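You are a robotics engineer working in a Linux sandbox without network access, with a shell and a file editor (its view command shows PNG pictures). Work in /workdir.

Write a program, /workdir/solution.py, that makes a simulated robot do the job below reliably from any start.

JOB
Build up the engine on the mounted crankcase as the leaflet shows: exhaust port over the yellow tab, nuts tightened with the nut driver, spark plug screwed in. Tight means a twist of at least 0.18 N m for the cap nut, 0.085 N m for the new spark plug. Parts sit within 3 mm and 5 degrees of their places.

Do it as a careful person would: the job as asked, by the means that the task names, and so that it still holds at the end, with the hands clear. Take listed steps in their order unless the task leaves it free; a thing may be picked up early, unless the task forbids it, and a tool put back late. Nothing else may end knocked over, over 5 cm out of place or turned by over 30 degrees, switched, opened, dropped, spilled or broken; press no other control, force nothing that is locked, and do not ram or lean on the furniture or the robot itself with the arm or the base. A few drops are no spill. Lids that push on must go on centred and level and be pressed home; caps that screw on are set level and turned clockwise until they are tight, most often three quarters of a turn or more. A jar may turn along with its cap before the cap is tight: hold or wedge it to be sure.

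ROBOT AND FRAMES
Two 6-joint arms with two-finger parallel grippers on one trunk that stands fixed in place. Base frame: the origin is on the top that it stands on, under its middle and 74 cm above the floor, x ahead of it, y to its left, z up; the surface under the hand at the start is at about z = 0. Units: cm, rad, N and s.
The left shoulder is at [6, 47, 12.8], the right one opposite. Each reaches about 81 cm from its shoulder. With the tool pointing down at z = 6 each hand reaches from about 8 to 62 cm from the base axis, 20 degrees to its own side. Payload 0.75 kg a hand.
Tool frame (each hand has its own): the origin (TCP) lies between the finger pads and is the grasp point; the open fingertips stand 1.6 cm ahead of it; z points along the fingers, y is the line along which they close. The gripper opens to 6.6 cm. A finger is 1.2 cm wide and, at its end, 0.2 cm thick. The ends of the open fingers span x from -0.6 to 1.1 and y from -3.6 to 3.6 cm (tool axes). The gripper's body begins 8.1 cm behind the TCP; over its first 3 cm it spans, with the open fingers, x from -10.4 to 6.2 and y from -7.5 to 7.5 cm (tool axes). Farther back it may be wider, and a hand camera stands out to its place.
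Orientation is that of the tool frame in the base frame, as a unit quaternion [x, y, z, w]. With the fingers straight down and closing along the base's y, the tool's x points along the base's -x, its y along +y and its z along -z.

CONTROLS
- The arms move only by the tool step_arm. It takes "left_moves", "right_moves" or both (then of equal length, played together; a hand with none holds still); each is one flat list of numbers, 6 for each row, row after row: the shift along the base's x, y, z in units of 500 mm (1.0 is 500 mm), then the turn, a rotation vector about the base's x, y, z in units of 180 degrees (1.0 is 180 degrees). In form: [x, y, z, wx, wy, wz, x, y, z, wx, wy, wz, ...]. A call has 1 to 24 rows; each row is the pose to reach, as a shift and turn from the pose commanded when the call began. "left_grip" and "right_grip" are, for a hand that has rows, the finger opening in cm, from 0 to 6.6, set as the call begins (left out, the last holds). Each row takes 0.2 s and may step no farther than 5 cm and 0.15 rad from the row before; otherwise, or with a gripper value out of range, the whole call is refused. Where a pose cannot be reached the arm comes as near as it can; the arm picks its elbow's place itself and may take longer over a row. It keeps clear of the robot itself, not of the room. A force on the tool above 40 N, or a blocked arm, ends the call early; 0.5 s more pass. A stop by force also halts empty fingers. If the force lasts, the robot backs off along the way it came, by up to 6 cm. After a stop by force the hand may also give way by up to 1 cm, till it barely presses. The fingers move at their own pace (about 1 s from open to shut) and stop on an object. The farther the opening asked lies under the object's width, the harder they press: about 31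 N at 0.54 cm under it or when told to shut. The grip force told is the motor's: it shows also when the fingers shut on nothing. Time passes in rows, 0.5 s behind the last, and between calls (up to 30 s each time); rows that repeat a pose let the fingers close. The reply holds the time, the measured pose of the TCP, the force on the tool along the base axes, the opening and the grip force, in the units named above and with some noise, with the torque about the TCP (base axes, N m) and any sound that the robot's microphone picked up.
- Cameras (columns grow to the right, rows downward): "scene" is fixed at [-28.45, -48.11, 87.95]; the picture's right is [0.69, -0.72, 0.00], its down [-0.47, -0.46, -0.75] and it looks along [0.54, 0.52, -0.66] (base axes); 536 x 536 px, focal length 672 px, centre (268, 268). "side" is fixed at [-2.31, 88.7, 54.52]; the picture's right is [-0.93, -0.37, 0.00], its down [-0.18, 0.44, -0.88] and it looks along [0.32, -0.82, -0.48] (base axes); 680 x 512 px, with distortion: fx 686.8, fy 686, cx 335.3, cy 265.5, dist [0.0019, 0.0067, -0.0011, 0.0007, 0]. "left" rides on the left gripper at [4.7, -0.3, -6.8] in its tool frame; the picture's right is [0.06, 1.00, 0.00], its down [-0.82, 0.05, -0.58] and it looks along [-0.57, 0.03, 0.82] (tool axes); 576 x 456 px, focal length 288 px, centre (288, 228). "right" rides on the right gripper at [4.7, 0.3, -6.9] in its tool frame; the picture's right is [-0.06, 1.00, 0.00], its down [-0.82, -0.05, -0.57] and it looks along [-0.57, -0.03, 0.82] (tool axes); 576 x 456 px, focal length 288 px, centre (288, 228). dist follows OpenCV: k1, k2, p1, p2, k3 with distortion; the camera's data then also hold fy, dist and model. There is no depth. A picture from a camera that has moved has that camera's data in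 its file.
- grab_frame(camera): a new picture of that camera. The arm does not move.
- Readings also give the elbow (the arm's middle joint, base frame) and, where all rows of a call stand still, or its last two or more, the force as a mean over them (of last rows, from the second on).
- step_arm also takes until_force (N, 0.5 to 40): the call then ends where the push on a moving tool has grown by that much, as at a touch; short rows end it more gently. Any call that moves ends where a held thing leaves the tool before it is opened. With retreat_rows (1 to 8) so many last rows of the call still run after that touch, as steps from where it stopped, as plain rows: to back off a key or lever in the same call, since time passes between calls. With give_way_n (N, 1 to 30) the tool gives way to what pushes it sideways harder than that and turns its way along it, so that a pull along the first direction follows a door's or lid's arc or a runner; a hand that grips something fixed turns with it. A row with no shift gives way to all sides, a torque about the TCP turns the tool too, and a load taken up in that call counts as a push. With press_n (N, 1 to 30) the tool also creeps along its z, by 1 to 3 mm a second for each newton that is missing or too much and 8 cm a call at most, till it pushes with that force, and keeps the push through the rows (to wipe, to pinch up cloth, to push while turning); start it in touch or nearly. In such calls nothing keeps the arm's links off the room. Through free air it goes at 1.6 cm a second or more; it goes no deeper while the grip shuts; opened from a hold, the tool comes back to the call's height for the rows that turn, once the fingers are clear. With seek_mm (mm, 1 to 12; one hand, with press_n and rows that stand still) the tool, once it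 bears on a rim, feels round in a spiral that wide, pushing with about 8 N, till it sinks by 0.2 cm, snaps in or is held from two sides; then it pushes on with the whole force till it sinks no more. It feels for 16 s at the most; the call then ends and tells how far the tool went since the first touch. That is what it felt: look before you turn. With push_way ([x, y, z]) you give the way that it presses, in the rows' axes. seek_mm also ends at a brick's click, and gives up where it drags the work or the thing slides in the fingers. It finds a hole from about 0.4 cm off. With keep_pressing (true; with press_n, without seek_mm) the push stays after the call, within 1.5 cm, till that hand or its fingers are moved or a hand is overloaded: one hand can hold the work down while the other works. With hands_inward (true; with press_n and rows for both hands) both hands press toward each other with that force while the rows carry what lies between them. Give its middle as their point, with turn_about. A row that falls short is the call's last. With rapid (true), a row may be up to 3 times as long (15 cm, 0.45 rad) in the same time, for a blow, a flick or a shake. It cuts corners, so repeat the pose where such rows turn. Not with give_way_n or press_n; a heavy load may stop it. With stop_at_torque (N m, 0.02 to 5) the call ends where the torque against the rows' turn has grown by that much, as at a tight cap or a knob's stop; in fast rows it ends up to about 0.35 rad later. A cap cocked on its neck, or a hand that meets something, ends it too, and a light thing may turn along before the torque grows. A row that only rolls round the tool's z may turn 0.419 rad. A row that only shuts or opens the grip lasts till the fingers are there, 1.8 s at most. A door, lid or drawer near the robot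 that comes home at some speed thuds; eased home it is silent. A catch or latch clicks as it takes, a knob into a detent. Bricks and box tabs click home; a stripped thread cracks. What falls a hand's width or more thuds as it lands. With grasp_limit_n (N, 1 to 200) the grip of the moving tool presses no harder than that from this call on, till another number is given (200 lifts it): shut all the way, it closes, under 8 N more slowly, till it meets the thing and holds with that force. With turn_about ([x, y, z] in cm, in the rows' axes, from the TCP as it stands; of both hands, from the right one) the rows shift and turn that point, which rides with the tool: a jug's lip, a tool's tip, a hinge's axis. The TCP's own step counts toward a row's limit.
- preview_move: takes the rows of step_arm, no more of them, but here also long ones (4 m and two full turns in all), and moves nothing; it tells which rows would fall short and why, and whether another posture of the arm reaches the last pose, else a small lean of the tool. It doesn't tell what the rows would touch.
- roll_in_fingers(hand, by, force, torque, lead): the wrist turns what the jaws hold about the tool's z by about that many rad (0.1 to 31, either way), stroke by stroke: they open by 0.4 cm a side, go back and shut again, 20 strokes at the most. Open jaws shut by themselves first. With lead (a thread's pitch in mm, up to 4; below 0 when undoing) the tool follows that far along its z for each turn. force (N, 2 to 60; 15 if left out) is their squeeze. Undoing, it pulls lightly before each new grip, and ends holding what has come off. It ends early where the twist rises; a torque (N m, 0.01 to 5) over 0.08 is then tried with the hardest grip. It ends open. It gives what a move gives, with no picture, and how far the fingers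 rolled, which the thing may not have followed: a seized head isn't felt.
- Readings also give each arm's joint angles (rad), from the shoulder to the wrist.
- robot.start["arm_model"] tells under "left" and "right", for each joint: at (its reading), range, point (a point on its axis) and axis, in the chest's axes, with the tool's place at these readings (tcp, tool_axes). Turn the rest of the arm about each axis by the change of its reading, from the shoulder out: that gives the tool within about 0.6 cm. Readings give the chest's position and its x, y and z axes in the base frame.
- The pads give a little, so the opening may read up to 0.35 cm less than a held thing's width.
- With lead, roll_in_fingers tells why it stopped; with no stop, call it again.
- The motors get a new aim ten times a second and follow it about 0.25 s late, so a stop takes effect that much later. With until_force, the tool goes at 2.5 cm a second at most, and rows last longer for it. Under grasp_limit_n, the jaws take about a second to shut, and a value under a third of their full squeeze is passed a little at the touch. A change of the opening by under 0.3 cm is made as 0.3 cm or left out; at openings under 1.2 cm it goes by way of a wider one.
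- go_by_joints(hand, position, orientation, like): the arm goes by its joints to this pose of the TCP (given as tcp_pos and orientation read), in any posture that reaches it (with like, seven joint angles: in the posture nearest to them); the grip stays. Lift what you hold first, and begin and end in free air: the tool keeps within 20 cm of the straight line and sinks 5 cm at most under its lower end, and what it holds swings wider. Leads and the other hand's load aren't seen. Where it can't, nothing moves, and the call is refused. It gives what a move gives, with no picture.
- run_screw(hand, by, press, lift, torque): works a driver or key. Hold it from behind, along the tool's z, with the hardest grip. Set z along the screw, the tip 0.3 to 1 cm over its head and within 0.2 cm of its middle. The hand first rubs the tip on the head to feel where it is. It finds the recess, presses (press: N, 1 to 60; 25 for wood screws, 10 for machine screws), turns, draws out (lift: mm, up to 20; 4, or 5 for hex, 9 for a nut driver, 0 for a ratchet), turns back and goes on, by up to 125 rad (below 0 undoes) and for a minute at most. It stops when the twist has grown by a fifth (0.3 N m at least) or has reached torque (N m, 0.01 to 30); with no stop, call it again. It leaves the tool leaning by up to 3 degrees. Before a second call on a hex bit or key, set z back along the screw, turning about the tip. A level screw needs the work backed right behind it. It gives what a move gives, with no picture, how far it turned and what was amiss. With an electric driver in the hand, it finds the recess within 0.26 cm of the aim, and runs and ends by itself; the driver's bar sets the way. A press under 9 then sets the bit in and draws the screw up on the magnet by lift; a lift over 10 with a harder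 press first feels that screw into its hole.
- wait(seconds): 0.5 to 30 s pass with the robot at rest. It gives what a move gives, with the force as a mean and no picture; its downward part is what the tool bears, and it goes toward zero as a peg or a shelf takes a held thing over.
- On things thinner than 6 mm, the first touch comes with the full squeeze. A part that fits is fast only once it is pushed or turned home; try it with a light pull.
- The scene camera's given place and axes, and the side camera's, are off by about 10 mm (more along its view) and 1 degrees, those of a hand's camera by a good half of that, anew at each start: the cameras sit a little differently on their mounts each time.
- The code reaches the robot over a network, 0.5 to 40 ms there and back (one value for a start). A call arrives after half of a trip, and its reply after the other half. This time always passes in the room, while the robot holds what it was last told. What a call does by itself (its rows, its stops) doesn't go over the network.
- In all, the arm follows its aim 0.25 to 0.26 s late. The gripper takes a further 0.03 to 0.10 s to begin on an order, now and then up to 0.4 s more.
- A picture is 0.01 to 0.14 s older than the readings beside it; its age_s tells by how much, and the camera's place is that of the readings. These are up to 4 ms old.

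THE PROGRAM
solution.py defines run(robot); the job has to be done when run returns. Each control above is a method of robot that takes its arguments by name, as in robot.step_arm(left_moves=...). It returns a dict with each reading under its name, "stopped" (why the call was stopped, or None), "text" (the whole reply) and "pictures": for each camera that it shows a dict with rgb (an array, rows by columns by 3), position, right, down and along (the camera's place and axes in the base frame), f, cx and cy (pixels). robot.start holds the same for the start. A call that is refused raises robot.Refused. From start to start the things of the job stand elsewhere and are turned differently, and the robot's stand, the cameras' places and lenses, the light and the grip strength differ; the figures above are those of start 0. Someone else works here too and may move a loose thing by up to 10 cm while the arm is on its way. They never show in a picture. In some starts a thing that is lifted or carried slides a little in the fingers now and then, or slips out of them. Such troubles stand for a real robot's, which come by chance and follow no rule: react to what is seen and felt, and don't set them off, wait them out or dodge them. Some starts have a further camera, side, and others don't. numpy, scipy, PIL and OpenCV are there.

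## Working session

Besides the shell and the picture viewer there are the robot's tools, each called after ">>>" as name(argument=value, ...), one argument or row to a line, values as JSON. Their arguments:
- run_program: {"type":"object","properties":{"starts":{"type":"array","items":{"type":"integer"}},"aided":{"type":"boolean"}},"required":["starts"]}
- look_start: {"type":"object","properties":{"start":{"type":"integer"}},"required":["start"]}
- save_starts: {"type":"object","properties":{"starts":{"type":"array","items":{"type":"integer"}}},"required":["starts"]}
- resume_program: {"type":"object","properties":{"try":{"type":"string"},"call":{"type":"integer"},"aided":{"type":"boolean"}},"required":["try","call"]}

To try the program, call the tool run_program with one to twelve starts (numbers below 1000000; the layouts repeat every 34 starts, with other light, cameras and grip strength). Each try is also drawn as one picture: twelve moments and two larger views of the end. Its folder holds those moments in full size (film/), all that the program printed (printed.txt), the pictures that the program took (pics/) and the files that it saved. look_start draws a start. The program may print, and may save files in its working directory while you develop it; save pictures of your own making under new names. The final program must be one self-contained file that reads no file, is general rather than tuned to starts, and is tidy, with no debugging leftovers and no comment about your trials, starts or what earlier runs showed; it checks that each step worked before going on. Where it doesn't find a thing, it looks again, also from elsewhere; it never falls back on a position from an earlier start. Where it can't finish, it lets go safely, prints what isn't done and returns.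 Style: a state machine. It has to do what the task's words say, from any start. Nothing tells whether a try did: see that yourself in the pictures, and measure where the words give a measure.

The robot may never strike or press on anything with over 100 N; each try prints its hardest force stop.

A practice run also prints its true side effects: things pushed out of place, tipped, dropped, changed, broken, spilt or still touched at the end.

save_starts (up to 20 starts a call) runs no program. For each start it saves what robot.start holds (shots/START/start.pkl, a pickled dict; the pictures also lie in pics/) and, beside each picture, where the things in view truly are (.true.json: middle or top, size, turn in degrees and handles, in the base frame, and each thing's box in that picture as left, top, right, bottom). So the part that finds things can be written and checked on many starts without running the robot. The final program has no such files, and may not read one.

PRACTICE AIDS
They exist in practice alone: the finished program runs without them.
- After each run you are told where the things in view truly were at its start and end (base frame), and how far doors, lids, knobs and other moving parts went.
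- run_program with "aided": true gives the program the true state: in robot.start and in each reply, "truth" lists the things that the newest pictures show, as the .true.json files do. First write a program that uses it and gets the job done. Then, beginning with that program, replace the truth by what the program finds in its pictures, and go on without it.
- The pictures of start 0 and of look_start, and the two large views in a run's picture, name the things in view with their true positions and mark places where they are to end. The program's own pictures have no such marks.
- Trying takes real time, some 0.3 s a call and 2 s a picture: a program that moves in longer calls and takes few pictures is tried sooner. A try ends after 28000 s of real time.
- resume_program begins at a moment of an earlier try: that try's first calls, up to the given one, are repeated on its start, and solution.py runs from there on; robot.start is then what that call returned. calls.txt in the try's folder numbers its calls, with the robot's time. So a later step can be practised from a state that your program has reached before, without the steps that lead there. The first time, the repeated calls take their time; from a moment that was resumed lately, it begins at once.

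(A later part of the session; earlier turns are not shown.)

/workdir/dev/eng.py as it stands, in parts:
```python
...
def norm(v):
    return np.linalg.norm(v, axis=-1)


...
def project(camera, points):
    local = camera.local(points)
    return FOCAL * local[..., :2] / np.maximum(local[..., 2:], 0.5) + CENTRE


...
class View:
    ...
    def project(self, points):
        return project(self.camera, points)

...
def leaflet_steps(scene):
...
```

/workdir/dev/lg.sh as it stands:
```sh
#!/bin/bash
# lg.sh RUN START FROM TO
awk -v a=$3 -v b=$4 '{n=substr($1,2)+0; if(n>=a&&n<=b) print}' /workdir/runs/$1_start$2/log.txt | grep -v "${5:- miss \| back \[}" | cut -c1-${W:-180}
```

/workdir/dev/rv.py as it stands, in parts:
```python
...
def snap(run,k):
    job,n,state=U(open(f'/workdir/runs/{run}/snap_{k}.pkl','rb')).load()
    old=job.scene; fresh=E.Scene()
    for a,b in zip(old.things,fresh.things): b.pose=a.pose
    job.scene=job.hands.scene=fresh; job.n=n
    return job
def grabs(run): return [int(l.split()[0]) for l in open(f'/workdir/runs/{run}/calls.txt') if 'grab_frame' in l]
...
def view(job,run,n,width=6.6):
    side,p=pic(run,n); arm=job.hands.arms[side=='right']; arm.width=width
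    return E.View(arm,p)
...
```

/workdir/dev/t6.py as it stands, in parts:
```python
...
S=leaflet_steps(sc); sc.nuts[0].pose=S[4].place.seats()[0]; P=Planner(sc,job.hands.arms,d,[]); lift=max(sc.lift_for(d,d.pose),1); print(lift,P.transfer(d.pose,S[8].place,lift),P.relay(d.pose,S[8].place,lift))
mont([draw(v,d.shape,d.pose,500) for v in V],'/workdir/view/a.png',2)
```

```bash
cd /workdir; W=220 dev/lg.sh 024 150 310 642 " miss \| back \[\| lead \|anchor\|   look\|stroke \|] tighten \|torque"
```

```text
[315 572s] end 413.611 1.152 0.069
[315 572s] end 298.876 0.36 0.423
[315 572s] confirm cap nut 3 0.744 567.273 tint 0.0 [-0.  0.  0.] [ 0.05 -0.16 -0.03]
[315 572s] == decide start cap nut 3
[315 572s] off seat [-11.15  -7.14 -16.66] [  0.07 -90.2   -0.22]
[315 572s] == take start cap nut 3
[315 572s] plan left 4.208 1.5 1.21 tilts 30.442 60.243 True
[320 589s] confirm cap nut 3 0.443 90.294 tint 0.0 [-0.02  0.01  0.01] [-0.11  0.55  0.56]
[323 593s] gripped 1.41 1.5 [-0.05  0.03  0.17] [-1.2 -5.9  9.9]
[325 594s] in hand [-0.03 -0.    0.02] [-0.04 -0.01 -0.02] 0.628 78.51 1.41
[325 594s] == put start cap nut 3
[325 594s] carry 32.703
[329 602s] in hand [ 0.04 -0.   -0.02] [-0.04  1.14 -0.08] 0.773 95.856 1.41
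[329 602s] head [-0.07  0.05 -0.01] 0.277 0.663 95.45
[329 602s] stud [ 0.02 -0.01 -0.  ] 0.75 41.243
[335 608s] probe [0.09 0.01 0.2 ] asked -0.1 [0.  3.8 9. ]
[337 611s]   > step_arm {} | stopped in row 9 (left hand): the force on the tool passed its limit at 47 N (the readings are from after the stop); the commanded pose is now the measured one | stops so far: 1, the hardest 
[338 611s] entered [0.45 0.37 0.38] [-4.6  2.1 -1.9]
[339 612s] pulled 0.4 0.498 [-0.1  0.5 -5.6] 1.19
[340 614s] carry 32.656
[342 616s] in hand [ 0.35 -0.02 -0.19] [-0.08 -0.11 -0.14] 0.471 40.528 1.19
[342 616s] carry 32.835
[347 629s] in hand [ 0.1  -0.01 -0.05] [ 25.71  -0.7  -15.44] 0.495 50.512 1.19
[347 629s] carry 32.878
[349 630s] in hand [-0.01 -0.01  0.01] [-0.   -0.5   0.03] 0.489 50.328 1.19
[349 630s] head [-0.03  0.05 -0.01] 0.886 0.594 68.267
[349 630s] stud [0.02 0.01 0.  ] 0.754 30.915
[360 640s] probe [0.13 0.04 0.9 ] asked -0.1 [-1.6 -3.3 13.6]
[362 644s]   > step_arm {} | stopped in row 9 (left hand): the held thing left the tool; the commanded pose is now the measured one | stops so far: 1, the hardest at 47 N stopped in row 9 (left hand): the held thing left
[363 645s] entered [-0.16  0.    0.79] [-0.4  2.3 -3. ]
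[364 646s] pulled 0.4 0.543 [ 1.4 -0.5 -5.5] 0.0
[365 648s] carry 32.911
[366 649s] TROUBLE the cap nut 3 slipped out of the fingers
[366 649s] == recover start cap nut 3
[370 654s] == find start cap nut 3
[375 663s] confirm cap nut 3 0.44 151.048 tint 0.0 [ 0.01 -0.07  0.09] [-0.23  0.2   2.5 ]
[375 663s] == decide start cap nut 3
[375 663s] off seat [ 0.01 -0.07  0.09] [-0.23  0.2   2.5 ]
[375 663s] == advance start cap nut 3
[375 663s] SNAP 7 call 375 real 1257
[375 663s] == find start cap nut 4
[385 682s] located cap nut 4 0.6 0.671
[395 703s] end 404.766 0.645 0.065
[395 703s] end 346.207 0.187 0.407
[395 703s] confirm cap nut 4 0.74 556.18 tint 0.0 [-0.  0.  0.] [ 0.1   0.13 -0.12]
[395 703s] == decide start cap nut 4
[395 703s] off seat [ -7.69  -7.63 -16.66] [-0.93 90.61  1.16]
[395 703s] == take start cap nut 4
[395 703s] plan right 2.344 1.5 0.805 tilts 14.637 15.0 False
[399 726s] confirm cap nut 4 0.702 131.184 tint 0.0 [-0.01 -0.02 -0.01] [-0.23 -0.05  0.2 ]
[403 731s] gripped 1.41 1.5 [0.02 0.01 0.23] [-2.6 -6.1  1.2]
[405 732s] in hand [-0.    0.01  0.  ] [-0.01 -0.92  0.08] 0.825 79.153 1.41
[405 732s] == put start cap nut 4
[405 732s] carry 1.198
[410 744s] in hand [-0. -0. -0.] [ 0.03  0.15 -0.05] 0.71 68.134 1.41
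[413 746s] probe [0.08 0.03 0.  ] asked -0.15 [0.8 2.2 7.2]
[413 746s] released [0.08 0.03 0.  ]
[415 750s] == find start cap nut 4
[422 762s] located cap nut 4 0.629 0.698
[428 772s] end 404.824 0.926 0.063
[428 772s] end 320.471 0.32 0.461
[428 772s] confirm cap nut 4 0.732 565.146 tint 0.0 [-0.  0. -0.] [0.17 0.08 0.02]
[428 772s] == decide start cap nut 4
[428 772s] off seat [-15.69  -3.37 -16.68] [-63.55 -62.84  -0.91]
[428 772s] == take start cap nut 4
[428 772s] plan right 3.784 1.5 1.21 tilts 29.41 59.958 True
[430 779s] confirm cap nut 4 0.733 153.843 tint 0.0 [-0.01  0.01  0.01] [0.19 0.09 0.04]
[434 784s] gripped 1.39 1.5 [0.05 0.05 0.07] [0.3 2.1 5.6]
[436 786s] in hand [-0.03  0.01  0.02] [ 0.04 -0.6   0.07] 0.876 99.814 1.39
[436 786s] == put start cap nut 4
[436 786s] carry 32.415
[440 793s] in hand [ 0.04  0.   -0.02] [0.03 0.68 0.06] 0.868 98.09 1.41
[440 793s] head [-0.06  0.05  0.02] -0.375 0.736 134.666
[440 793s] stud [-0.02 -0.04 -0.  ] 0.796 43.0
[447 800s] probe [0.1  0.1  0.17] asked -0.1 [7.3 6.1 7.9]
[449 804s] entered [0.16 0.08 0.14] [11.5 12.7 -0.3]
[450 804s] pulled 0.4 0.018 [ -0.1   1.7 -10.4] 1.39
[451 806s] pulled 0.8 0.045 [  0.2   5.  -14.7] 1.39
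[452 806s] released [0.17 0.06 0.15]
[455 809s] confirm cap nut 4 0.872 189.25 tint 0.0 [ 0.02  0.12 -0.07] [-0.89  1.14  9.19]
[455 809s] == decide start cap nut 4
[455 809s] off seat [ 0.02  0.12 -0.07] [-1.2   1.26 -6.22]
[455 809s] == advance start cap nut 4
[455 809s] SNAP 8 call 455 real 1432
[455 809s] == find tighten cap nut 1
[458 815s] confirm nut driver 0.804 329.648 tint 1.0 [ 0.02 -0.03  0.04] [ 0.08 -0.12 -0.01]
[458 815s] == decide tighten cap nut 1
[458 815s] off seat [ 17.58 -39.26 -15.81] [-0.03 -0.07  8.28]
[458 815s] == take tighten cap nut 1
[458 815s] plan right 1.377 2.58 0.0 tilts 29.966 30.0 True
[461 821s] confirm nut driver 0.785 191.463 tint 1.0 [ 0.04 -0.01  0.03] [ 0.13  0.05 -0.24]
[464 828s] gripped 2.53 2.58 [-0.01  0.12  0.06] [-0.7 -0.5  6.4]
[466 830s] in hand [0.69 0.05 0.75] [-0.97  2.1  -1.2 ] 0.737 239.651 2.53
[468 831s] in hand [-0.01 -0.01  0.  ] [-0.3  -0.16 -0.67] 0.723 237.21 2.53
[468 831s] == put tighten cap nut 1
[468 831s] carry 0.96
[471 837s] in hand [ 0.02  0.01 -0.01] [0.55 0.33 1.23] 0.754 244.346 2.53
[471 837s] head [-0.03  0.09 -0.01] 0.107 0.651 68.349
[471 837s] nut [0.06 0.03 0.  ] -0.994 0.911 101.1
[478 845s] probe [-0.   -0.11  1.33] asked 0.77 [ 7.8 11.1  9.1]
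[481 852s] probe [ 0.02 -0.03 -0.08] asked 0.3 [ 8.7 12.7  4.5]
[482 853s] probe [-0.01 -0.04 -0.08] asked 0.0 [ 7.3 11.   4.9]
[483 853s] in hand [ 0.26  0.01 -0.19] [0.08 1.82 0.17] 0.758 228.896 2.53
[483 853s] stands in [-0.02 -0.36 -0.06] [-2.05  0.26 -0.03]
[483 853s] released [-0.02 -0.36 -0.06]
[486 858s] confirm nut driver 0.844 184.836 tint 1.0 [ 0.04 -0.03 -0.01] [-0.03  0.18 -0.83]
[486 858s] == decide tighten cap nut 1
[486 858s] off seat [ 0.04 -0.03 -0.01] [-0.03  0.18 -0.61]
[486 858s] == screw tighten cap nut 1
[489 868s]    regain [ 0.19  0.42 -1.14  0.    0.37  0.  ]
[492 870s] confirm nut driver 0.752 156.438 tint 1.0 [-0.04  0.14  0.04] [-0.07  0.06  0.51]
[492 870s] standing [0.01 0.1  0.7 ] 0.258 left 150.0 30.0
[539 1090s] tight after 2082.984
[543 1096s] confirm nut driver 0.755 145.628 tint 1.0 [-0.01  0.05  0.06] [-0.11 -0.05  3.  ]
[543 1096s] == decide tighten cap nut 1
[543 1096s] off seat [-0.01  0.05 -0.62] [-0.11 -0.03 19.91]
[543 1096s] == advance tighten cap nut 1
[543 1096s] SNAP 9 call 543 real 1826
[543 1096s] == decide tighten cap nut 2
[543 1096s] off seat [-4.29 -4.31 -0.71] [  0.    0.  -25.4]
[543 1096s] == take tighten cap nut 2
[543 1096s] plan left 0.941 2.58 0.0 tilts 15.0 15.0 True
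[545 1098s] confirm nut driver 0.671 128.198 tint 1.0 [0.03 0.04 0.  ] [ 0.09 -0.06  0.62]
[549 1106s] gripped 2.53 2.58 [-0.01 -0.09 -0.07] [ 0.8  0.8 -1.4]
[551 1108s] in hand [ 0.2  -0.08 -0.22] [0.68 1.21 0.57] 0.631 142.659 2.53
[551 1108s] == put tighten cap nut 2
[551 1108s] carry 0.38
[554 1111s] in hand [-0.18  0.04  0.2 ] [-0.25 -1.05 -0.11] 0.522 119.56 2.53
[554 1111s] head [-0.    0.02 -0.03] -0.303 0.724 135.323
[554 1111s] nut [ 0.03 -0.01  0.  ] -1.347 0.566 67.361
[561 1120s] probe [-0.03  0.05  1.16] asked 0.77 [ 10.  -15.4   9.5]
[564 1126s] probe [-0.08  0.04 -0.03] asked 0.3 [ 10.9 -15.9   7. ]
[565 1127s] probe [-0.05  0.04 -0.1 ] asked 0.0 [  9.2 -14.9   7.6]
[566 1127s] in hand [ 0.17 -0.   -0.  ] [0.02 1.35 0.5 ] 0.612 141.282 2.53
[566 1127s] stands in [-0.17  0.15 -0.14] [ 1.17  1.04 -0.47]
[566 1127s] released [-0.17  0.15 -0.14]
[569 1132s] confirm nut driver 0.718 165.059 tint 1.0 [-0.04  0.04 -0.02] [-0.19  0.08  0.8 ]
[569 1132s] == decide tighten cap nut 2
[569 1132s] off seat [-0.04  0.04 -0.02] [-0.19  0.08 -0.07]
[569 1132s] == screw tighten cap nut 2
[571 1134s] confirm nut driver 0.717 140.574 tint 1.0 [-0.04  0.04 -0.03] [0.22 0.12 0.13]
[571 1134s] standing [-0.08  0.07  0.63] 0.199 left 170.0 30.0
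[615 1352s] tight after 2131.611
[619 1358s] confirm nut driver 0.916 168.53 tint 1.0 [-0.02  0.04 -0.04] [0.04 0.1  1.55]
[619 1358s] == decide tighten cap nut 2
[619 1358s] off seat [-0.02  0.04 -0.72] [ 0.07  0.09 30.  ]
[619 1358s] == advance tighten cap nut 2
[619 1358s] SNAP 10 call 619 real 2173
[619 1358s] == decide tighten cap nut 3
[619 1358s] off seat [ 4.3   0.01 -0.66] [ 0.    0.   28.14]
[619 1358s] == take tighten cap nut 3
[619 1358s] plan left 0.674 2.58 0.0 tilts 15.0 15.0 True
[622 1362s] confirm nut driver 0.743 164.188 tint 1.0 [ 0.01  0.03 -0.01] [-0.1   0.04 -0.19]
[625 1369s] gripped 2.53 2.58 [ 0.05 -0.05  0.04] [ 7.  -9.5  0. ]
[627 1370s] in hand [ 0.21  0.01 -0.04] [-0.04  1.48  0.48] 0.572 130.499 2.53
[627 1370s] == put tighten cap nut 3
[627 1370s] carry 0.322
[630 1374s] in hand [0.   0.01 0.07] [-0.01  0.08  0.5 ] 0.633 144.242 2.53
[630 1374s] head [-0.02 -0.07  0.  ] -0.261 0.535 86.088
[630 1374s] nut [-0.07 -0.08 -0.  ] -0.348 0.42 43.288
[638 1383s] probe [-0.05 -0.07  0.94] asked 0.77 [ 2.7 -7.   2.8]
[641 1389s] probe [ 0.23 -0.1   0.59] asked 0.3 [  8.2 -14.6  10. ]
[642 1390s] probe [ 0.26 -0.17  0.47] asked 0.0 [  6.8 -13.2  15.7]
```

```bash
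cd /workdir/dev; cat ../mont.py; cat > z1.py <<'E'
from rv import *
run='024_start150'; job=snap(run,10); sc=job.scene
g=grabs(run); print([n for n in g if 320<n<860])
nut=sc.nuts[2]; ims=[]
for n in [329,342,347,349,372,375,440,455,471,554,630,643,646,649,719,732,827,842,845,851]:
    if n not in g: n=min(g,key=lambda k:abs(k-n))
    v=view(job,run,n); c=v.project(nut.pose((0,0,.7))); d=norm(v.camera.p-nut.pose.p); half=288*2.6/d; size=320; s=size/2/half
    M=np.array([[s,0,s*(half-c[0])],[0,s,s*(half-c[1])]])
    im=cv2.warpAffine(v.rgb[...,::-1],M,(size,size),flags=cv2.INTER_CUBIC); cv2.putText(im,str(n),(3,18),0,.6,(0,255,255),2); ims.append(im)
cv2.imwrite('/workdir/view/a.png',np.vstack([np.hstack(ims[i:i+5]) for i in range(0,20,5)]))
E
python3 z1.py
```

```text
import sys, glob, numpy as np, cv2
def mont(files,out,cols=3,scale=1.0,crop=None):
    ims=[]
    for f in files:
        im=cv2.imread(f) if isinstance(f,str) else f
        if crop: im=im[crop[1]:crop[3],crop[0]:crop[2]]
        im=cv2.resize(im,None,fx=scale,fy=scale,interpolation=cv2.INTER_CUBIC)
        if isinstance(f,str): cv2.putText(im,f.split('/')[-1][:-4],(3,15),0,0.5,(0,0,255),1)
        ims.append(im)
    h=max(i.shape[0] for i in ims); w=max(i.shape[1] for i in ims)
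    ims=[cv2.copyMakeBorder(i,0,h-i.shape[0],0,w-i.shape[1],0) for i in ims]
    while len(ims)%cols: ims.append(np.zeros_like(ims[0]))
    cv2.imwrite(out,np.vstack([np.hstack(ims[r:r+cols]) for r in range(0,len(ims),cols)]))
if __name__=='__main__':
    mont(sys.argv[4:],sys.argv[1],int(sys.argv[2]),float(sys.argv[3]))
[325, 329, 342, 347, 349, 373, 375, 379, 385, 390, 395, 399, 405, 410, 419, 422, 424, 428, 430, 436, 440, 455, 458, 461, 466, 468, 471, 483, 486, 492, 543, 545, 551, 554, 566, 569, 571, 619, 622, 627, 630, 643, 646, 649, 652, 656, 659, 661, 663, 667, 669, 671, 673, 675, 677, 679, 681, 685, 687, 689, 691, 693, 695, 697, 699, 703, 705, 709, 715, 719, 732, 735, 739, 742, 756, 759, 762, 766, 769, 771, 773, 777, 779, 781, 783, 785, 787, 789, 791, 795, 797, 799, 801, 803, 805, 807, 809, 813, 815, 818, 824, 827, 842, 845, 849, 851, 854, 858]
```

View /workdir/view/a.png

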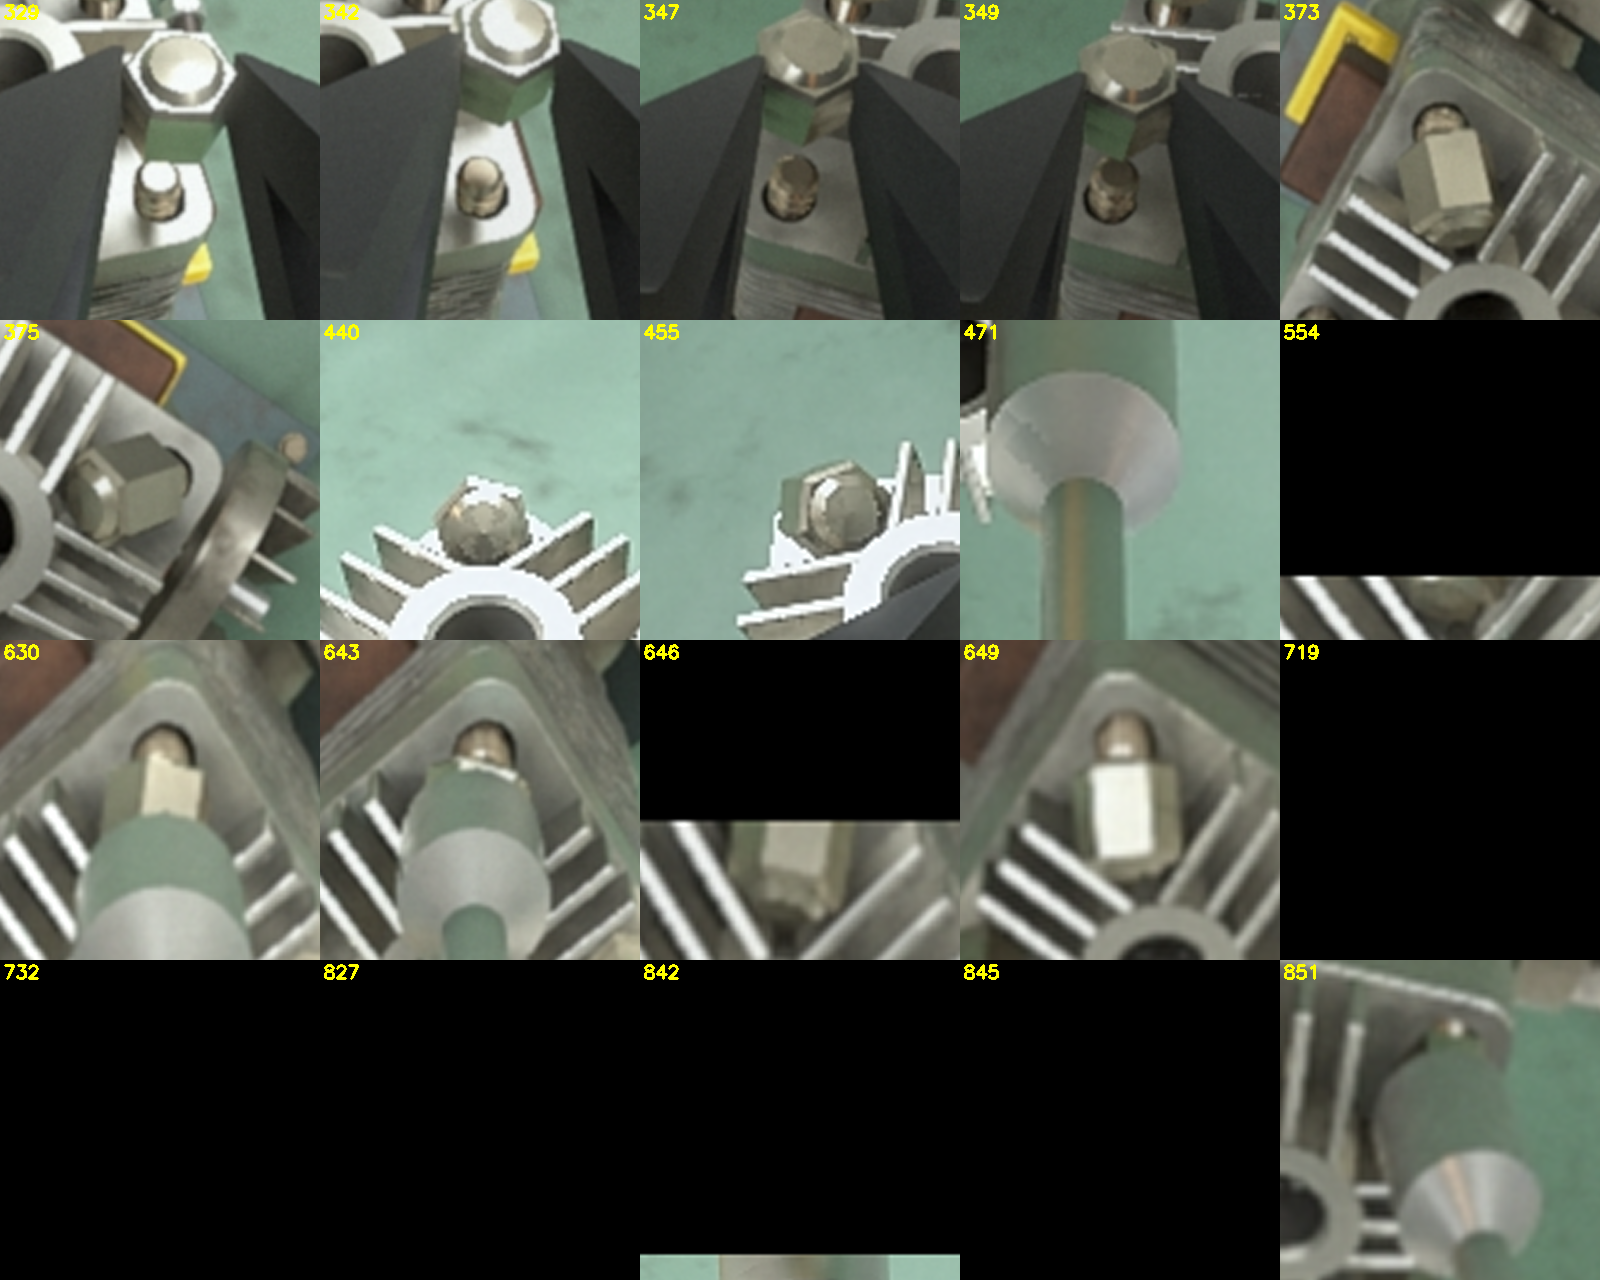

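```bash
cd /workdir; X=" miss \| back \[\| lead \|anchor\|   look\|stroke \|] tighten \|torque"; echo 144; W=200 dev/lg.sh 024 144 268 312 "$X"; echo 141; W=200 dev/lg.sh 024 141 255 290 "$X"; echo 136; W=200 dev/lg.sh 024 136 640 690 "$X"
```

```text
144
[268 464s] probe [-0.04  0.01  0.09] asked -0.1 [1.2 1.9 8.5]
[270 468s] entered [-0.01 -0.02  0.09] [-4.7 10.1  0.4]
[271 469s] pulled 0.4 0.012 [ -6.4   6.1 -13.9] 1.23
[272 469s] released [-0.02 -0.01  0.1 ]
[275 473s] confirm cap nut 2 0.822 136.421 tint 0.0 [0.01 0.02 0.06] [ 0.05 -0.18 -7.93]
[275 473s] == decide start cap nut 2
[275 473s] off seat [0.01 0.02 0.06] [ 0.   -0.01  7.44]
[275 473s] == advance start cap nut 2
[275 473s] SNAP 6 call 275 real 1022
[275 473s] == find start cap nut 3
[281 485s] located cap nut 3 0.579 0.654
[281 485s] end 151.552 0.0 0.24
[281 485s] end 112.549 0.551 0.0
[281 485s] confirm cap nut 3 0.675 241.151 tint 0.0 [ 0.    0.01 -0.  ] [0.26 0.05 0.06]
[281 485s] == decide start cap nut 3
[281 485s] off seat [  1.17 -37.58 -17.34] [0.54 0.26 4.66]
[281 485s] == take start cap nut 3
[281 485s] plan right 33.67 1.5 0.805 tilts 15.059 15.016 True
[283 517s] confirm cap nut 3 0.542 113.733 tint 0.0 [-0.15 -0.07  0.01] [-0.3   0.05 -1.63]
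[287 521s]   > step_arm {} | stopped in row 1 (right hand): the force on the tool passed its limit at 46 N (the readings are from after the stop); the commanded pose is now the measured one | stops so
[287 521s] TROUBLE the right hand met something on its way down
[287 521s] == recover start cap nut 3
[291 525s] == find start cap nut 3
[296 535s] located cap nut 3 0.559 0.652
[296 535s] end 124.328 0.557 0.0
[296 535s] end 105.62 0.0 0.28
[296 535s] confirm cap nut 3 0.63 224.732 tint 0.0 [ 0.05  0.03 -0.  ] [0.25 0.05 7.83]
[296 535s] == decide start cap nut 3
[296 535s] off seat [  1.15 -37.59 -17.33] [0.29 0.15 5.81]
[296 535s] == take start cap nut 3
[296 535s] plan right 4.806 1.5 1.21 tilts 15.054 15.016 True
[299 544s] confirm cap nut 3 0.684 144.342 tint 0.0 [-0.07 -0.05  0.  ] [ 0.12 -0.04 -2.57]
[302 548s] gripped 1.41 1.5 [-0.03  0.12  0.08] [-1.8 -0.6  9.9]
[304 550s] in hand [-0.01 -0.01 -0.  ] [-0.01 -0.3  -0.08] 0.64 74.9 1.41
[304 550s] == put start cap nut 3
[304 550s] carry 1.165
[307 555s] in hand [ 0.01  0.   -0.  ] [ 0.05 -0.28  0.05] 0.728 84.475 1.41
[307 555s] head [ 0.13  0.05 -0.1 ] -0.286 0.677 123.894
[307 555s] stud [-0.01  0.03  0.  ] 0.607 37.628
141
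[257 493s] probe [ 0.02 -0.04  1.62] asked 1.6 [  4.2 -15.2   3.7]
[258 493s] in hand [-0. -0. -0.] [-0.19  0.21 -0.2 ] 0.851 176.965 5.81
[259 494s] probe [ 0.02 -0.06  0.58] asked 0.505 [  4.4 -14.2   3.9]
[259 494s] released [ 0.02 -0.06  0.58]
[262 498s] confirm head gasket 0.888 205.903 tint 1.0 [-0.02 -0.01  0.03] [-0.62  0.8  -0.17]
[262 498s] == decide fit the head gasket
[262 498s] off seat [-0.02 -0.01  0.03] [-0.62  0.8  -0.17]
[262 498s] == advance fit the head gasket
[262 498s] SNAP 3 call 262 real 1022
[262 498s] == find fit the head
[265 502s] confirm head 0.811 222.251 tint 0.0 [ 0.07 -0.06 -0.06] [-0.2  -0.11  0.1 ]
[265 502s] == decide fit the head
[265 502s] off seat [ -9.95   1.94 -15.5 ] [-0.62  0.03 28.82]
[265 502s] == take fit the head
[265 502s] plan left 1.33 6.0 0.0 tilts 0.238 0.392 True
[269 514s] confirm head 0.095 25.647 tint 0.0 [ 0.35 -0.09  0.  ] [-0.36  0.18 -1.59]
[269 514s] TROUBLE the head is not where it was
[269 514s] == recover fit the head
[271 516s] == find fit the head
[278 527s] leaning 0.131 [12.32  4.34  2.6 ] 23.214
[278 527s] confirm head 0.092 49.987 tint 0.0 [ 0.12 -0.57 -0.02] [0.05 0.12 0.97]
[278 527s] == search fit the head
[289 549s] located head 0.85 0.884
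136
[640 1343s] confirm nut driver 0.867 120.5 tint 0.0 [ 0.03 -0.04 -0.03] [ 0.06 -0.05 -0.06]
[645 1352s] gripped 2.54 2.58 [ 0.17 -0.04 -0.08] [ 8.  11.3  0.3]
[647 1354s] in hand [ 0.06 -0.08 -0.09] [ 0.23 -0.2  -0.49] 0.739 144.18 2.52
[647 1354s] == put put the driver back
[647 1354s] carry 1.59
[650 1359s] in hand [ 0.02  0.01 -0.01] [-0.17  0.13 -0.07] 0.797 155.415 2.52
[650 1359s] confirm driver stand 0.0 0.0 tint 0.0 [0. 0. 0.] [0. 0. 0.]
[652 1362s] in hand [ 0.01 -0.02 -0.02] [0.17 0.06 0.08] 0.798 155.57 2.52
[652 1362s] located peg board 0.219 0.441
[652 1362s] located driver stand 0.446 0.321
[652 1362s] TROUBLE the driver's stand is not where it was
[652 1362s] == recover put the driver back
[655 1364s] in hand [-0.01  0.01  0.02] [-0.03 -0.13  0.02] 0.773 150.791 2.52
[655 1364s] == put put the driver back
[655 1364s] carry 1.593
[657 1366s] in hand [ 0.01  0.02 -0.01] [-0.26  0.13 -0.16] 0.791 154.157 2.52
[657 1366s] confirm driver stand 0.0 0.0 tint 0.0 [0. 0. 0.] [0. 0. 0.]
[659 1369s] in hand [ 0.02 -0.02 -0.03] [0.21 0.15 0.12] 0.799 155.097 2.52
[659 1369s] located peg board 0.717 0.586
[659 1369s] located driver stand 0.451 0.332
[659 1369s] TROUBLE the driver's stand is not where it was
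[659 1369s] == recover put the driver back
[662 1371s] in hand [ 0. -0. -0.] [0.02 0.   0.03] 0.809 156.854 2.52
[662 1371s] == put put the driver back
[662 1371s] carry 1.607
[664 1373s] in hand [-0.03  0.02  0.04] [-0.24 -0.18 -0.15] 0.785 153.086 2.52
[664 1373s] confirm driver stand 0.0 0.0 tint 0.0 [0. 0. 0.] [0. 0. 0.]
[666 1375s] in hand [ 0.02 -0.01 -0.04] [0.2  0.14 0.15] 0.769 149.272 2.52
[666 1375s] located peg board 0.446 0.302
[666 1375s] located driver stand 0.47 0.351
[666 1375s] TROUBLE the driver's stand is not where it was
[666 1375s] == recover put the driver back
[669 1377s] in hand [-0.02 -0.01  0.03] [ 0.05 -0.19  0.03] 0.818 159.47 2.52
[669 1377s] == set_down put the driver back
[669 1377s] == put put the driver back
[669 1377s] carry 1.603
[671 1381s] in hand [-0.01  0.02  0.02] [-0.11 -0.11  0.03] 0.695 135.61 2.52
[675 1386s] probe [-0.04 -0.14 -0.03] asked -0.15 [3.1 1.8 6.7]
[675 1386s] released [-0.04 -0.14 -0.03]
[677 1391s] == find put the driver back
[682 1400s] leaning 0.846 [ 14.61 -12.15   6.77] 0.129
[682 1400s] confirm nut driver 0.845 672.594 tint 1.0 [-0.  0. -0.] [0. 0. 0.]
[682 1400s] == decide put the driver back
[682 1400s] off seat [-33.58  20.56  -1.7 ] [0.21 0.13 3.66]
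[682 1400s] == take put the driver back
[682 1400s] plan right 0.0 2.58 0.0 tilts 0.131 0.173 True
[686 1409s] confirm nut driver 0.897 293.474 tint 1.0 [-0.08 -0.01  0.06] [ 0.02  0.1  -0.17]
[689 1416s] gripped 2.52 2.58 [ 0.   -0.04  0.2 ] [-0.2 -0.6  7.4]
```

```bash
cd /workdir; X=" miss \| back \[\| lead \|anchor\|   look\|stroke \|] tighten \|torque"; echo 159; W=200 dev/lg.sh 024 159 725 880 "$X"; echo 167; W=200 dev/lg.sh 024 167 590 740 "$X"
```

```text
159
[727 1631s] confirm nut driver 0.677 126.605 tint 1.0 [ 0.03 -0.01 -0.02] [-0.05  0.01  3.01]
[727 1631s] == decide tighten cap nut 4
[727 1631s] off seat [ 0.03 -0.01 -0.7 ] [-0.04  0.02 29.65]
[727 1631s] == advance tighten cap nut 4
[727 1631s] SNAP 12 call 727 real 2555
[727 1631s] == decide put the driver back
[727 1631s] off seat [ 4.4  40.56 15.07] [  0.02   0.01 -22.13]
[727 1631s] == take put the driver back
[727 1631s] plan right 1.436 2.58 0.0 tilts 30.0 29.984 True
[731 1636s] confirm nut driver 0.792 129.148 tint 0.0 [-0.   -0.02 -0.01] [-0.07 -0.04 -0.  ]
[735 1644s] gripped 2.55 2.58 [ 0.02 -0.   -0.02] [ 6.7 12.9  5.2]
[737 1646s] in hand [ 0.26  0.02 -0.29] [-0.08  1.68  0.18] 0.644 157.255 2.55
[737 1646s] == put put the driver back
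[737 1646s] carry 0.928
[738 1648s]    regain [ 0.    0.33 -1.32 -0.05  0.68 -0.02]
[741 1652s] in hand [ 0.05  0.01 -0.01] [-0.11  0.1  -0.14] 0.7 168.074 2.55
[741 1652s] confirm driver stand 1.0 27.0 tint 0.0 [-0.04 -0.01 -0.01] [-0.03 -0.08  1.14]
[747 1659s] probe [0.18 0.03 2.49] asked 2.2 [-1.1 -1.5 12. ]
[750 1666s] probe [0.25 0.08 2.25] asked 1.7 [-2.4 -3.4 20.3]
[751 1667s] carry 0.931
[753 1668s] in hand [-0.14  0.15 -0.17] [-0.89 -0.16  0.75] 0.718 167.354 2.55
[753 1668s] confirm driver stand 1.0 30.0 tint 0.0 [ 0.03  0.05 -0.01] [-0.04 -0.02 -0.27]
[760 1676s] probe [ 0.11 -0.02  2.48] asked 2.2 [ 1.  -2.3 11.8]
[763 1682s] probe [0.46 0.19 2.37] asked 1.7 [-3.6 -0.3 19.1]
[764 1684s] carry 0.921
[766 1685s] in hand [-0.11  0.   -0.07] [ 0.06 -0.36  0.11] 0.704 164.719 2.55
[766 1685s] confirm driver stand 0.968 30.0 tint 0.0 [ 0.01 -0.   -0.01] [-0.04 -0.06 -0.13]
[778 1697s] probe [0.25 0.13 2.48] asked 2.2 [ 2.8 -2.6 13.6]
[781 1704s] probe [0.31 0.26 2.28] asked 1.7 [ 0.  -1.2 19.2]
[782 1705s] carry 0.902
[784 1706s] in hand [-0.06 -0.01 -0.24] [-0.16  0.42 -0.32] 0.677 148.91 2.55
[784 1706s] confirm driver stand 1.0 30.0 tint 0.0 [-0.01  0.02 -0.  ] [ 0.04 -0.05 -0.06]
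[792 1715s] probe [0.15 0.25 2.43] asked 2.2 [ 1.4 -1.9 16.5]
[795 1721s] probe [0.38 0.2  2.38] asked 1.7 [-3.7  2.1 17.9]
[796 1723s] TROUBLE the nut driver does not go into its place
[796 1723s] == recover put the driver back
[799 1724s] in hand [-0.05  0.05 -0.16] [-0.51  0.2  -0.07] 0.727 158.543 2.55
[799 1724s] == put put the driver back
[799 1724s] carry 0.934
[801 1726s] in hand [-0.    0.    0.01] [-0.03  0.01 -0.03] 0.697 151.855 2.55
[801 1726s] confirm driver stand 1.0 32.0 tint 0.0 [-0.02 -0.   -0.01] [-0.    0.03 -0.18]
[808 1734s] probe [0.18 0.09 2.47] asked 2.2 [-0.8 -1.6 13.5]
[811 1740s] probe [0.41 0.25 2.37] asked 1.7 [-1.9 -0.5 20.9]
[812 1742s] carry 0.934
[814 1743s] in hand [ 0.04  0.09 -0.2 ] [-0.58  0.98  0.49] 0.693 148.95 2.55
[814 1743s] confirm driver stand 0.97 32.0 tint 0.0 [0.02 0.02 0.01] [ 0.05 -0.01 -0.05]
[825 1754s] probe [0.18 0.08 2.49] asked 2.2 [-1.4 -2.9 10.9]
[828 1761s] probe [0.35 0.36 2.37] asked 1.7 [-3.3 -1.5 18.2]
[829 1762s] carry 0.984
[831 1764s] in hand [ 0.2   0.19 -0.26] [-1.69  2.89  0.25] 0.688 147.318 2.55
[831 1764s] confirm driver stand 0.931 27.0 tint 0.0 [ 0.03 -0.01 -0.01] [-0.02  0.05  0.1 ]
[837 1770s] probe [ 0.03 -0.03  2.42] asked 2.2 [-1.8 -0.9  9.5]
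[840 1777s] probe [0.25 0.27 2.34] asked 1.7 [-3.1 -0.9 19.4]
[841 1778s] carry 1.125
[843 1780s] in hand [-0.04  0.05  0.2 ] [ 0.37 -0.46  1.06] 0.703 150.347 2.55
[843 1780s] confirm driver stand 1.0 29.0 tint 0.0 [0.01 0.02 0.01] [ 0.05 -0.06 -0.26]
[850 1787s] probe [ 0.1  -0.04  2.17] asked 2.2 [ 1.7 -0.2  5.4]
[853 1793s] probe [0.12 0.2  2.07] asked 1.7 [-3.4 -2.9 14.8]
[854 1795s] TROUBLE the nut driver does not go into its place
[854 1795s] == recover put the driver back
[857 1796s] in hand [ 0.17  0.25 -0.2 ] [-1.44  2.1   1.29] 0.651 137.447 2.52
[857 1796s] == put put the driver back
[857 1796s] carry 1.204
[859 1798s] in hand [ 0.    0.01 -0.01] [ 0.03 -0.03  0.15] 0.66 139.283 2.52
[859 1798s] confirm driver stand 1.0 25.0 tint 0.0 [ 0.04 -0.03  0.  ] [ 0.06 -0.04  0.15]
[869 1808s] probe [ 0.01 -0.12  2.12] asked 2.2 [ 0.8 -0.6  4.1]
[872 1815s] probe [ 0.01 -0.02  1.61] asked 1.7 [-1.3  0.8  3.7]
[873 1816s] probe [ 0.1  -0.13  0.49] asked 0.6 [-0.8  0.8  3.5]
[874 1817s] probe [ 0.13 -0.13 -0.2 ] asked -0.15 [-1.6 -1.7  4.5]
[875 1817s] in hand [-0.01 -0.07  0.02] [ 0.25 -0.22 -0.59] 0.705 74.004 2.55
[875 1817s] stands in [ 0.2  -0.09 -0.2 ] [ 0.18 -0.59  0.53]
[875 1817s] released [ 0.2  -0.09 -0.2 ]
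[878 1822s] confirm nut driver 0.88 150.53 tint 1.0 [ 0.22 -0.09  0.09] [-0.19 -0.06 -0.02]
[878 1822s] == decide put the driver back
[878 1822s] off seat [ 0.18 -0.06  0.09] [-0.24  0.21  0.5 ]
[878 1822s] == advance put the driver back
[878 1822s] SNAP 13 call 878 real 2774
[878 1822s] == find screw in the spark plug
167
[591 1151s] confirm nut driver 0.796 219.805 tint 1.0 [-0.01 -0.02  0.05] [-0.14  0.09  1.  ]
[591 1151s] == decide tighten cap nut 4
[591 1151s] off seat [-0.01 -0.02 -0.63] [-0.11  0.12 29.79]
[591 1151s] == advance tighten cap nut 4
[591 1151s] SNAP 12 call 591 real 1882
[591 1151s] == decide put the driver back
[591 1151s] off seat [-5.74 45.03 15.14] [ 0.07  0.09 17.6 ]
[591 1151s] == take put the driver back
[591 1151s] plan right 1.391 2.58 0.0 tilts 30.0 29.89 True
[594 1160s]    regain [ 0.16  0.    1.14  0.   -0.95 -0.14]
[596 1161s] confirm nut driver 0.806 149.122 tint 1.0 [ 0.    0.05 -0.02] [ 0.48  0.09 -0.09]
[601 1169s] gripped 2.52 2.58 [-0.09  0.    0.1 ] [-3.5 -6.4 -0.1]
[603 1171s] in hand [ 0.37  0.04 -0.21] [-0.56  2.97 -0.48] 0.691 189.897 2.52
[603 1171s] == put put the driver back
[603 1171s] carry 0.998
[605 1175s] in hand [0.02 0.01 0.  ] [-0.5  -0.04 -0.67] 0.681 187.892 2.52
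[605 1175s] confirm driver stand 1.0 29.0 tint 0.0 [-0.03 -0.   -0.01] [-0.05 -0.07  0.18]
[610 1181s] probe [0.04 0.03 2.37] asked 2.2 [-1.4 -1.5 13.8]
[613 1187s] probe [0.33 0.37 2.32] asked 1.7 [-5.7 -1.1 24.3]
[614 1189s] carry 0.994
[617 1192s] in hand [ 0.19  0.18 -0.22] [-0.71  2.02  1.41] 0.71 192.33 2.52
[617 1192s] confirm driver stand 1.0 30.0 tint 0.755 [-0.03 -0.01  0.  ] [ 0.    0.02 -0.16]
[626 1201s] probe [ 0.06 -0.01  2.37] asked 2.2 [ 1.  -0.7 12.3]
[629 1208s] probe [0.06 0.06 2.16] asked 1.7 [ 0.4 -3.2 22.8]
[630 1209s] carry 1.092
[633 1213s] in hand [ 0.1   0.02 -0.35] [-0.15  1.74  0.21] 0.726 180.892 2.52
[633 1213s] confirm driver stand 1.0 27.0 tint 0.0 [0.06 0.04 0.  ] [ 0.04 -0.05  0.03]
[639 1219s] probe [0.02 0.04 2.41] asked 2.2 [-3.  -2.8 12.9]
[642 1226s] probe [0.34 0.33 2.34] asked 1.7 [-1.2 -2.5 22.8]
[643 1227s] carry 1.178
[645 1229s] in hand [ 0.25  0.06 -0.33] [-0.24  2.68  0.61] 0.765 179.69 2.55
[645 1229s] confirm driver stand 1.0 22.0 tint 0.0 [-0.02 -0.   -0.01] [-0.02  0.    0.06]
[650 1234s] probe [0.07 0.12 2.41] asked 2.2 [-5.4 -3.  15.3]
[653 1240s] probe [0.4  0.22 2.38] asked 1.7 [-3.8 -1.2 22.3]
[654 1242s] TROUBLE the nut driver does not go into its place
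[654 1242s] == recover put the driver back
[657 1243s] in hand [ 0.22  0.02 -0.27] [0.27 2.48 0.54] 0.716 167.537 2.55
[657 1243s] == put put the driver back
[657 1243s] carry 1.446
[661 1254s] in hand [-0.   -0.02  0.03] [ 0.33 -0.14  0.11] 0.648 154.327 2.55
[661 1254s] confirm driver stand 1.0 21.0 tint 0.0 [ 0.06 -0.11  0.02] [-0.07  0.   -0.41]
[668 1261s] probe [-0.03 -0.04  2.41] asked 2.2 [ 1.2  0.4 10.2]
[671 1267s] probe [ 0.08 -0.04  2.33] asked 1.7 [-2.3  0.6 24.5]
[672 1269s] carry 1.441
[674 1270s] in hand [ 0.02 -0.19 -0.13] [ 1.47  0.55 -0.63] 0.636 144.453 2.52
[674 1270s] confirm driver stand 1.0 19.0 tint 0.0 [0.   0.02 0.  ] [-0.    0.02  0.3 ]
[683 1279s] probe [0.03 0.04 2.4 ] asked 2.2 [-1.6  2.1 13.6]
[686 1286s] probe [ 0.19 -0.12  2.34] asked 1.7 [-0.2  2.1 24.3]
[687 1287s] carry 1.476
[689 1288s] in hand [ 0.08 -0.09 -0.15] [ 0.58  1.09 -0.43] 0.65 144.332 2.52
[689 1288s] confirm driver stand 1.0 18.0 tint 0.0 [-0.01 -0.01  0.  ] [0.01 0.   0.14]
[697 1296s] probe [-0.03  0.13  2.39] asked 2.2 [-1.   0.8 11.8]
[700 1303s] probe [ 0.15 -0.04  2.35] asked 1.7 [-0.1  1.5 24.7]
[701 1305s] carry 1.547
[703 1306s] in hand [ 0.08 -0.08 -0.15] [ 0.29  1.22 -0.66] 0.654 144.57 2.52
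[703 1306s] confirm driver stand 1.0 15.0 tint 0.0 [ 0.02  0.01 -0.  ] [ 0.02  0.01 -0.01]
[709 1312s] probe [-0.   -0.02  2.39] asked 2.2 [-1.  3. 11.]
[712 1319s] probe [ 0.07 -0.15  2.31] asked 1.7 [-2.7  2.2 24.8]
[713 1320s] TROUBLE the nut driver does not go into its place
[713 1320s] == recover put the driver back
[716 1322s] in hand [ 0.15 -0.06 -0.19] [ 0.23  1.91 -0.46] 0.629 141.447 2.52
[716 1322s] == put put the driver back
[716 1322s] carry 1.767
[720 1334s] in hand [-0.09 -0.01  0.6 ] [-0.22 -2.27 -0.23] 0.577 155.303 2.52
[720 1334s] confirm driver stand 1.0 18.0 tint 0.0 [-0.09  0.05 -0.  ] [ 0.   -0.03 -0.07]
[726 1340s] probe [ 0.01 -0.12  2.26] asked 2.2 [0.8 1.4 3.7]
[729 1346s] probe [ 0.03 -0.01  1.63] asked 1.7 [ 1.3 -0.4  3. ]
[730 1348s] probe [0.06 0.05 0.61] asked 0.6 [ 1.4 -0.2  2.2]
[731 1349s] probe [ 0.03 -0.05 -0.11] asked -0.15 [0.3 1.1 3.1]
[732 1349s] in hand [ 0.06  0.   -0.04] [-0.02  0.43  0.01] 0.45 80.58 2.52
[732 1349s] stands in [ 0.09 -0.09 -0.12] [-0.37 -0.46  0.  ]
[732 1349s] released [ 0.09 -0.09 -0.12]
[735 1354s] confirm nut driver 0.77 117.035 tint 0.0 [-0.08 -0.06  0.05] [ 0.17  0.23 -0.54]
[735 1354s] == decide put the driver back
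[735 1354s] off seat [ 0.01 -0.1   0.06] [ 0.33  0.39 -0.54]
[735 1354s] == advance put the driver back
[735 1354s] SNAP 13 call 735 real 2138
[735 1354s] == find screw in the spark plug
```

```bash
cd /workdir; grep -h "carry\|plan " runs/024_start*/log.txt runs/020_start*/log.txt | awk '{ if ($3=="carry" && $4>8) print; if ($3=="plan" && $5>8) print }' | head -40; echo; for d in runs/024_start* runs/020_start*; do grep -H "carry" $d/log.txt | awk '$4>8'; done; cd dev; cat > z2.py <<'E'
from rv import *
run='024_start150'; job=snap(run,6); sc=job.scene; H=job.hands
for a in H.arms: a.robot=None
steps=leaflet_steps(sc); st=steps[6]; nut=st.thing
print(nut.pose.p)
E
python3 z2.py; W=200 dev/lg.sh 024 150 300 340 XXXX 2>/dev/null || (cd ..; W=200 dev/lg.sh 024 150 300 340 XXXX)
```

```text
[281 485s] plan right 33.67 1.5 0.805 tilts 15.059 15.016 True
[325 594s] carry 32.703
[340 614s] carry 32.656
[342 616s] carry 32.835
[347 629s] carry 32.878
[365 648s] carry 32.911
[436 786s] carry 32.415
[345 587s] carry 32.465

runs/024_start150/log.txt:[325 594s] carry 32.703
runs/024_start150/log.txt:[340 614s] carry 32.656
runs/024_start150/log.txt:[342 616s] carry 32.835
runs/024_start150/log.txt:[347 629s] carry 32.878
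runs/024_start150/log.txt:[365 648s] carry 32.911
runs/024_start150/log.txt:[436 786s] carry 32.415
runs/024_start167/log.txt:[345 587s] carry 32.465
[24.9  -8.24  0.  ]
[301 542s] == find start cap nut 3
[306 557s]    look
[309 562s]    look
[309 562s] located cap nut 3 0.678 0.749
[311 564s]    look
[315 572s]    look
[315 572s] end 413.611 1.152 0.069
[315 572s] end 298.876 0.36 0.423
[315 572s] confirm cap nut 3 0.744 567.273 tint 0.0 [-0.  0.  0.] [ 0.05 -0.16 -0.03]
[315 572s] == decide start cap nut 3
[315 572s] off seat [-11.15  -7.14 -16.66] [  0.07 -90.2   -0.22]
[315 572s] == take start cap nut 3
[315 572s] plan left 4.208 1.5 1.21 tilts 30.442 60.243 True
[320 589s]    look
[320 589s] confirm cap nut 3 0.443 90.294 tint 0.0 [-0.02  0.01  0.01] [-0.11  0.55  0.56]
[321 590s]    miss [-0.02  0.01  0.1 ] [-0.01 -0.03 -0.12]
[322 591s]    miss [-0.02 -0.    0.15] [-0.11  0.03 -0.5 ]
[323 593s] gripped 1.41 1.5 [-0.05  0.03  0.17] [-1.2 -5.9  9.9]
[325 594s]    look
[325 594s] in hand [-0.03 -0.    0.02] [-0.04 -0.01 -0.02] 0.628 78.51 1.41
[325 594s] == put start cap nut 3
[325 594s] carry 32.703
[329 602s]    look
[329 602s] in hand [ 0.04 -0.   -0.02] [-0.04  1.14 -0.08] 0.773 95.856 1.41
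[329 602s] head [-0.07  0.05 -0.01] 0.277 0.663 95.45
[329 602s] stud [ 0.02 -0.01 -0.  ] 0.75 41.243
[330 603s]    miss [-0.05  0.01  0.35] [-0.2  0.   0.1]
[331 604s]    miss [ 0.15 -0.03  0.47] [-0.52 -0.44  0.46]
[332 605s]    miss [ 0.13 -0.06  0.57] [-0.68 -0.3   0.55]
[333 606s]    miss [0.01 0.05 0.44] [-0.18 -0.26  0.16]
[334 606s]    miss [-0.03  0.02  0.09] [-0.28  0.07  0.03]
[335 608s] probe [0.09 0.01 0.2 ] asked -0.1 [0.  3.8 9. ]
[337 611s]   > step_arm {} | stopped in row 9 (left hand): the force on the tool passed its limit at 47 N (the readings are from after the stop); the commanded pose is now the measured one | stops so 
[338 611s]    anchor [-0.    0.01 -0.  ] [-0.04 -0.09  0.14]
[338 611s] entered [0.45 0.37 0.38] [-4.6  2.1 -1.9]
[339 612s] pulled 0.4 0.498 [-0.1  0.5 -5.6] 1.19
[340 614s] carry 32.656
```

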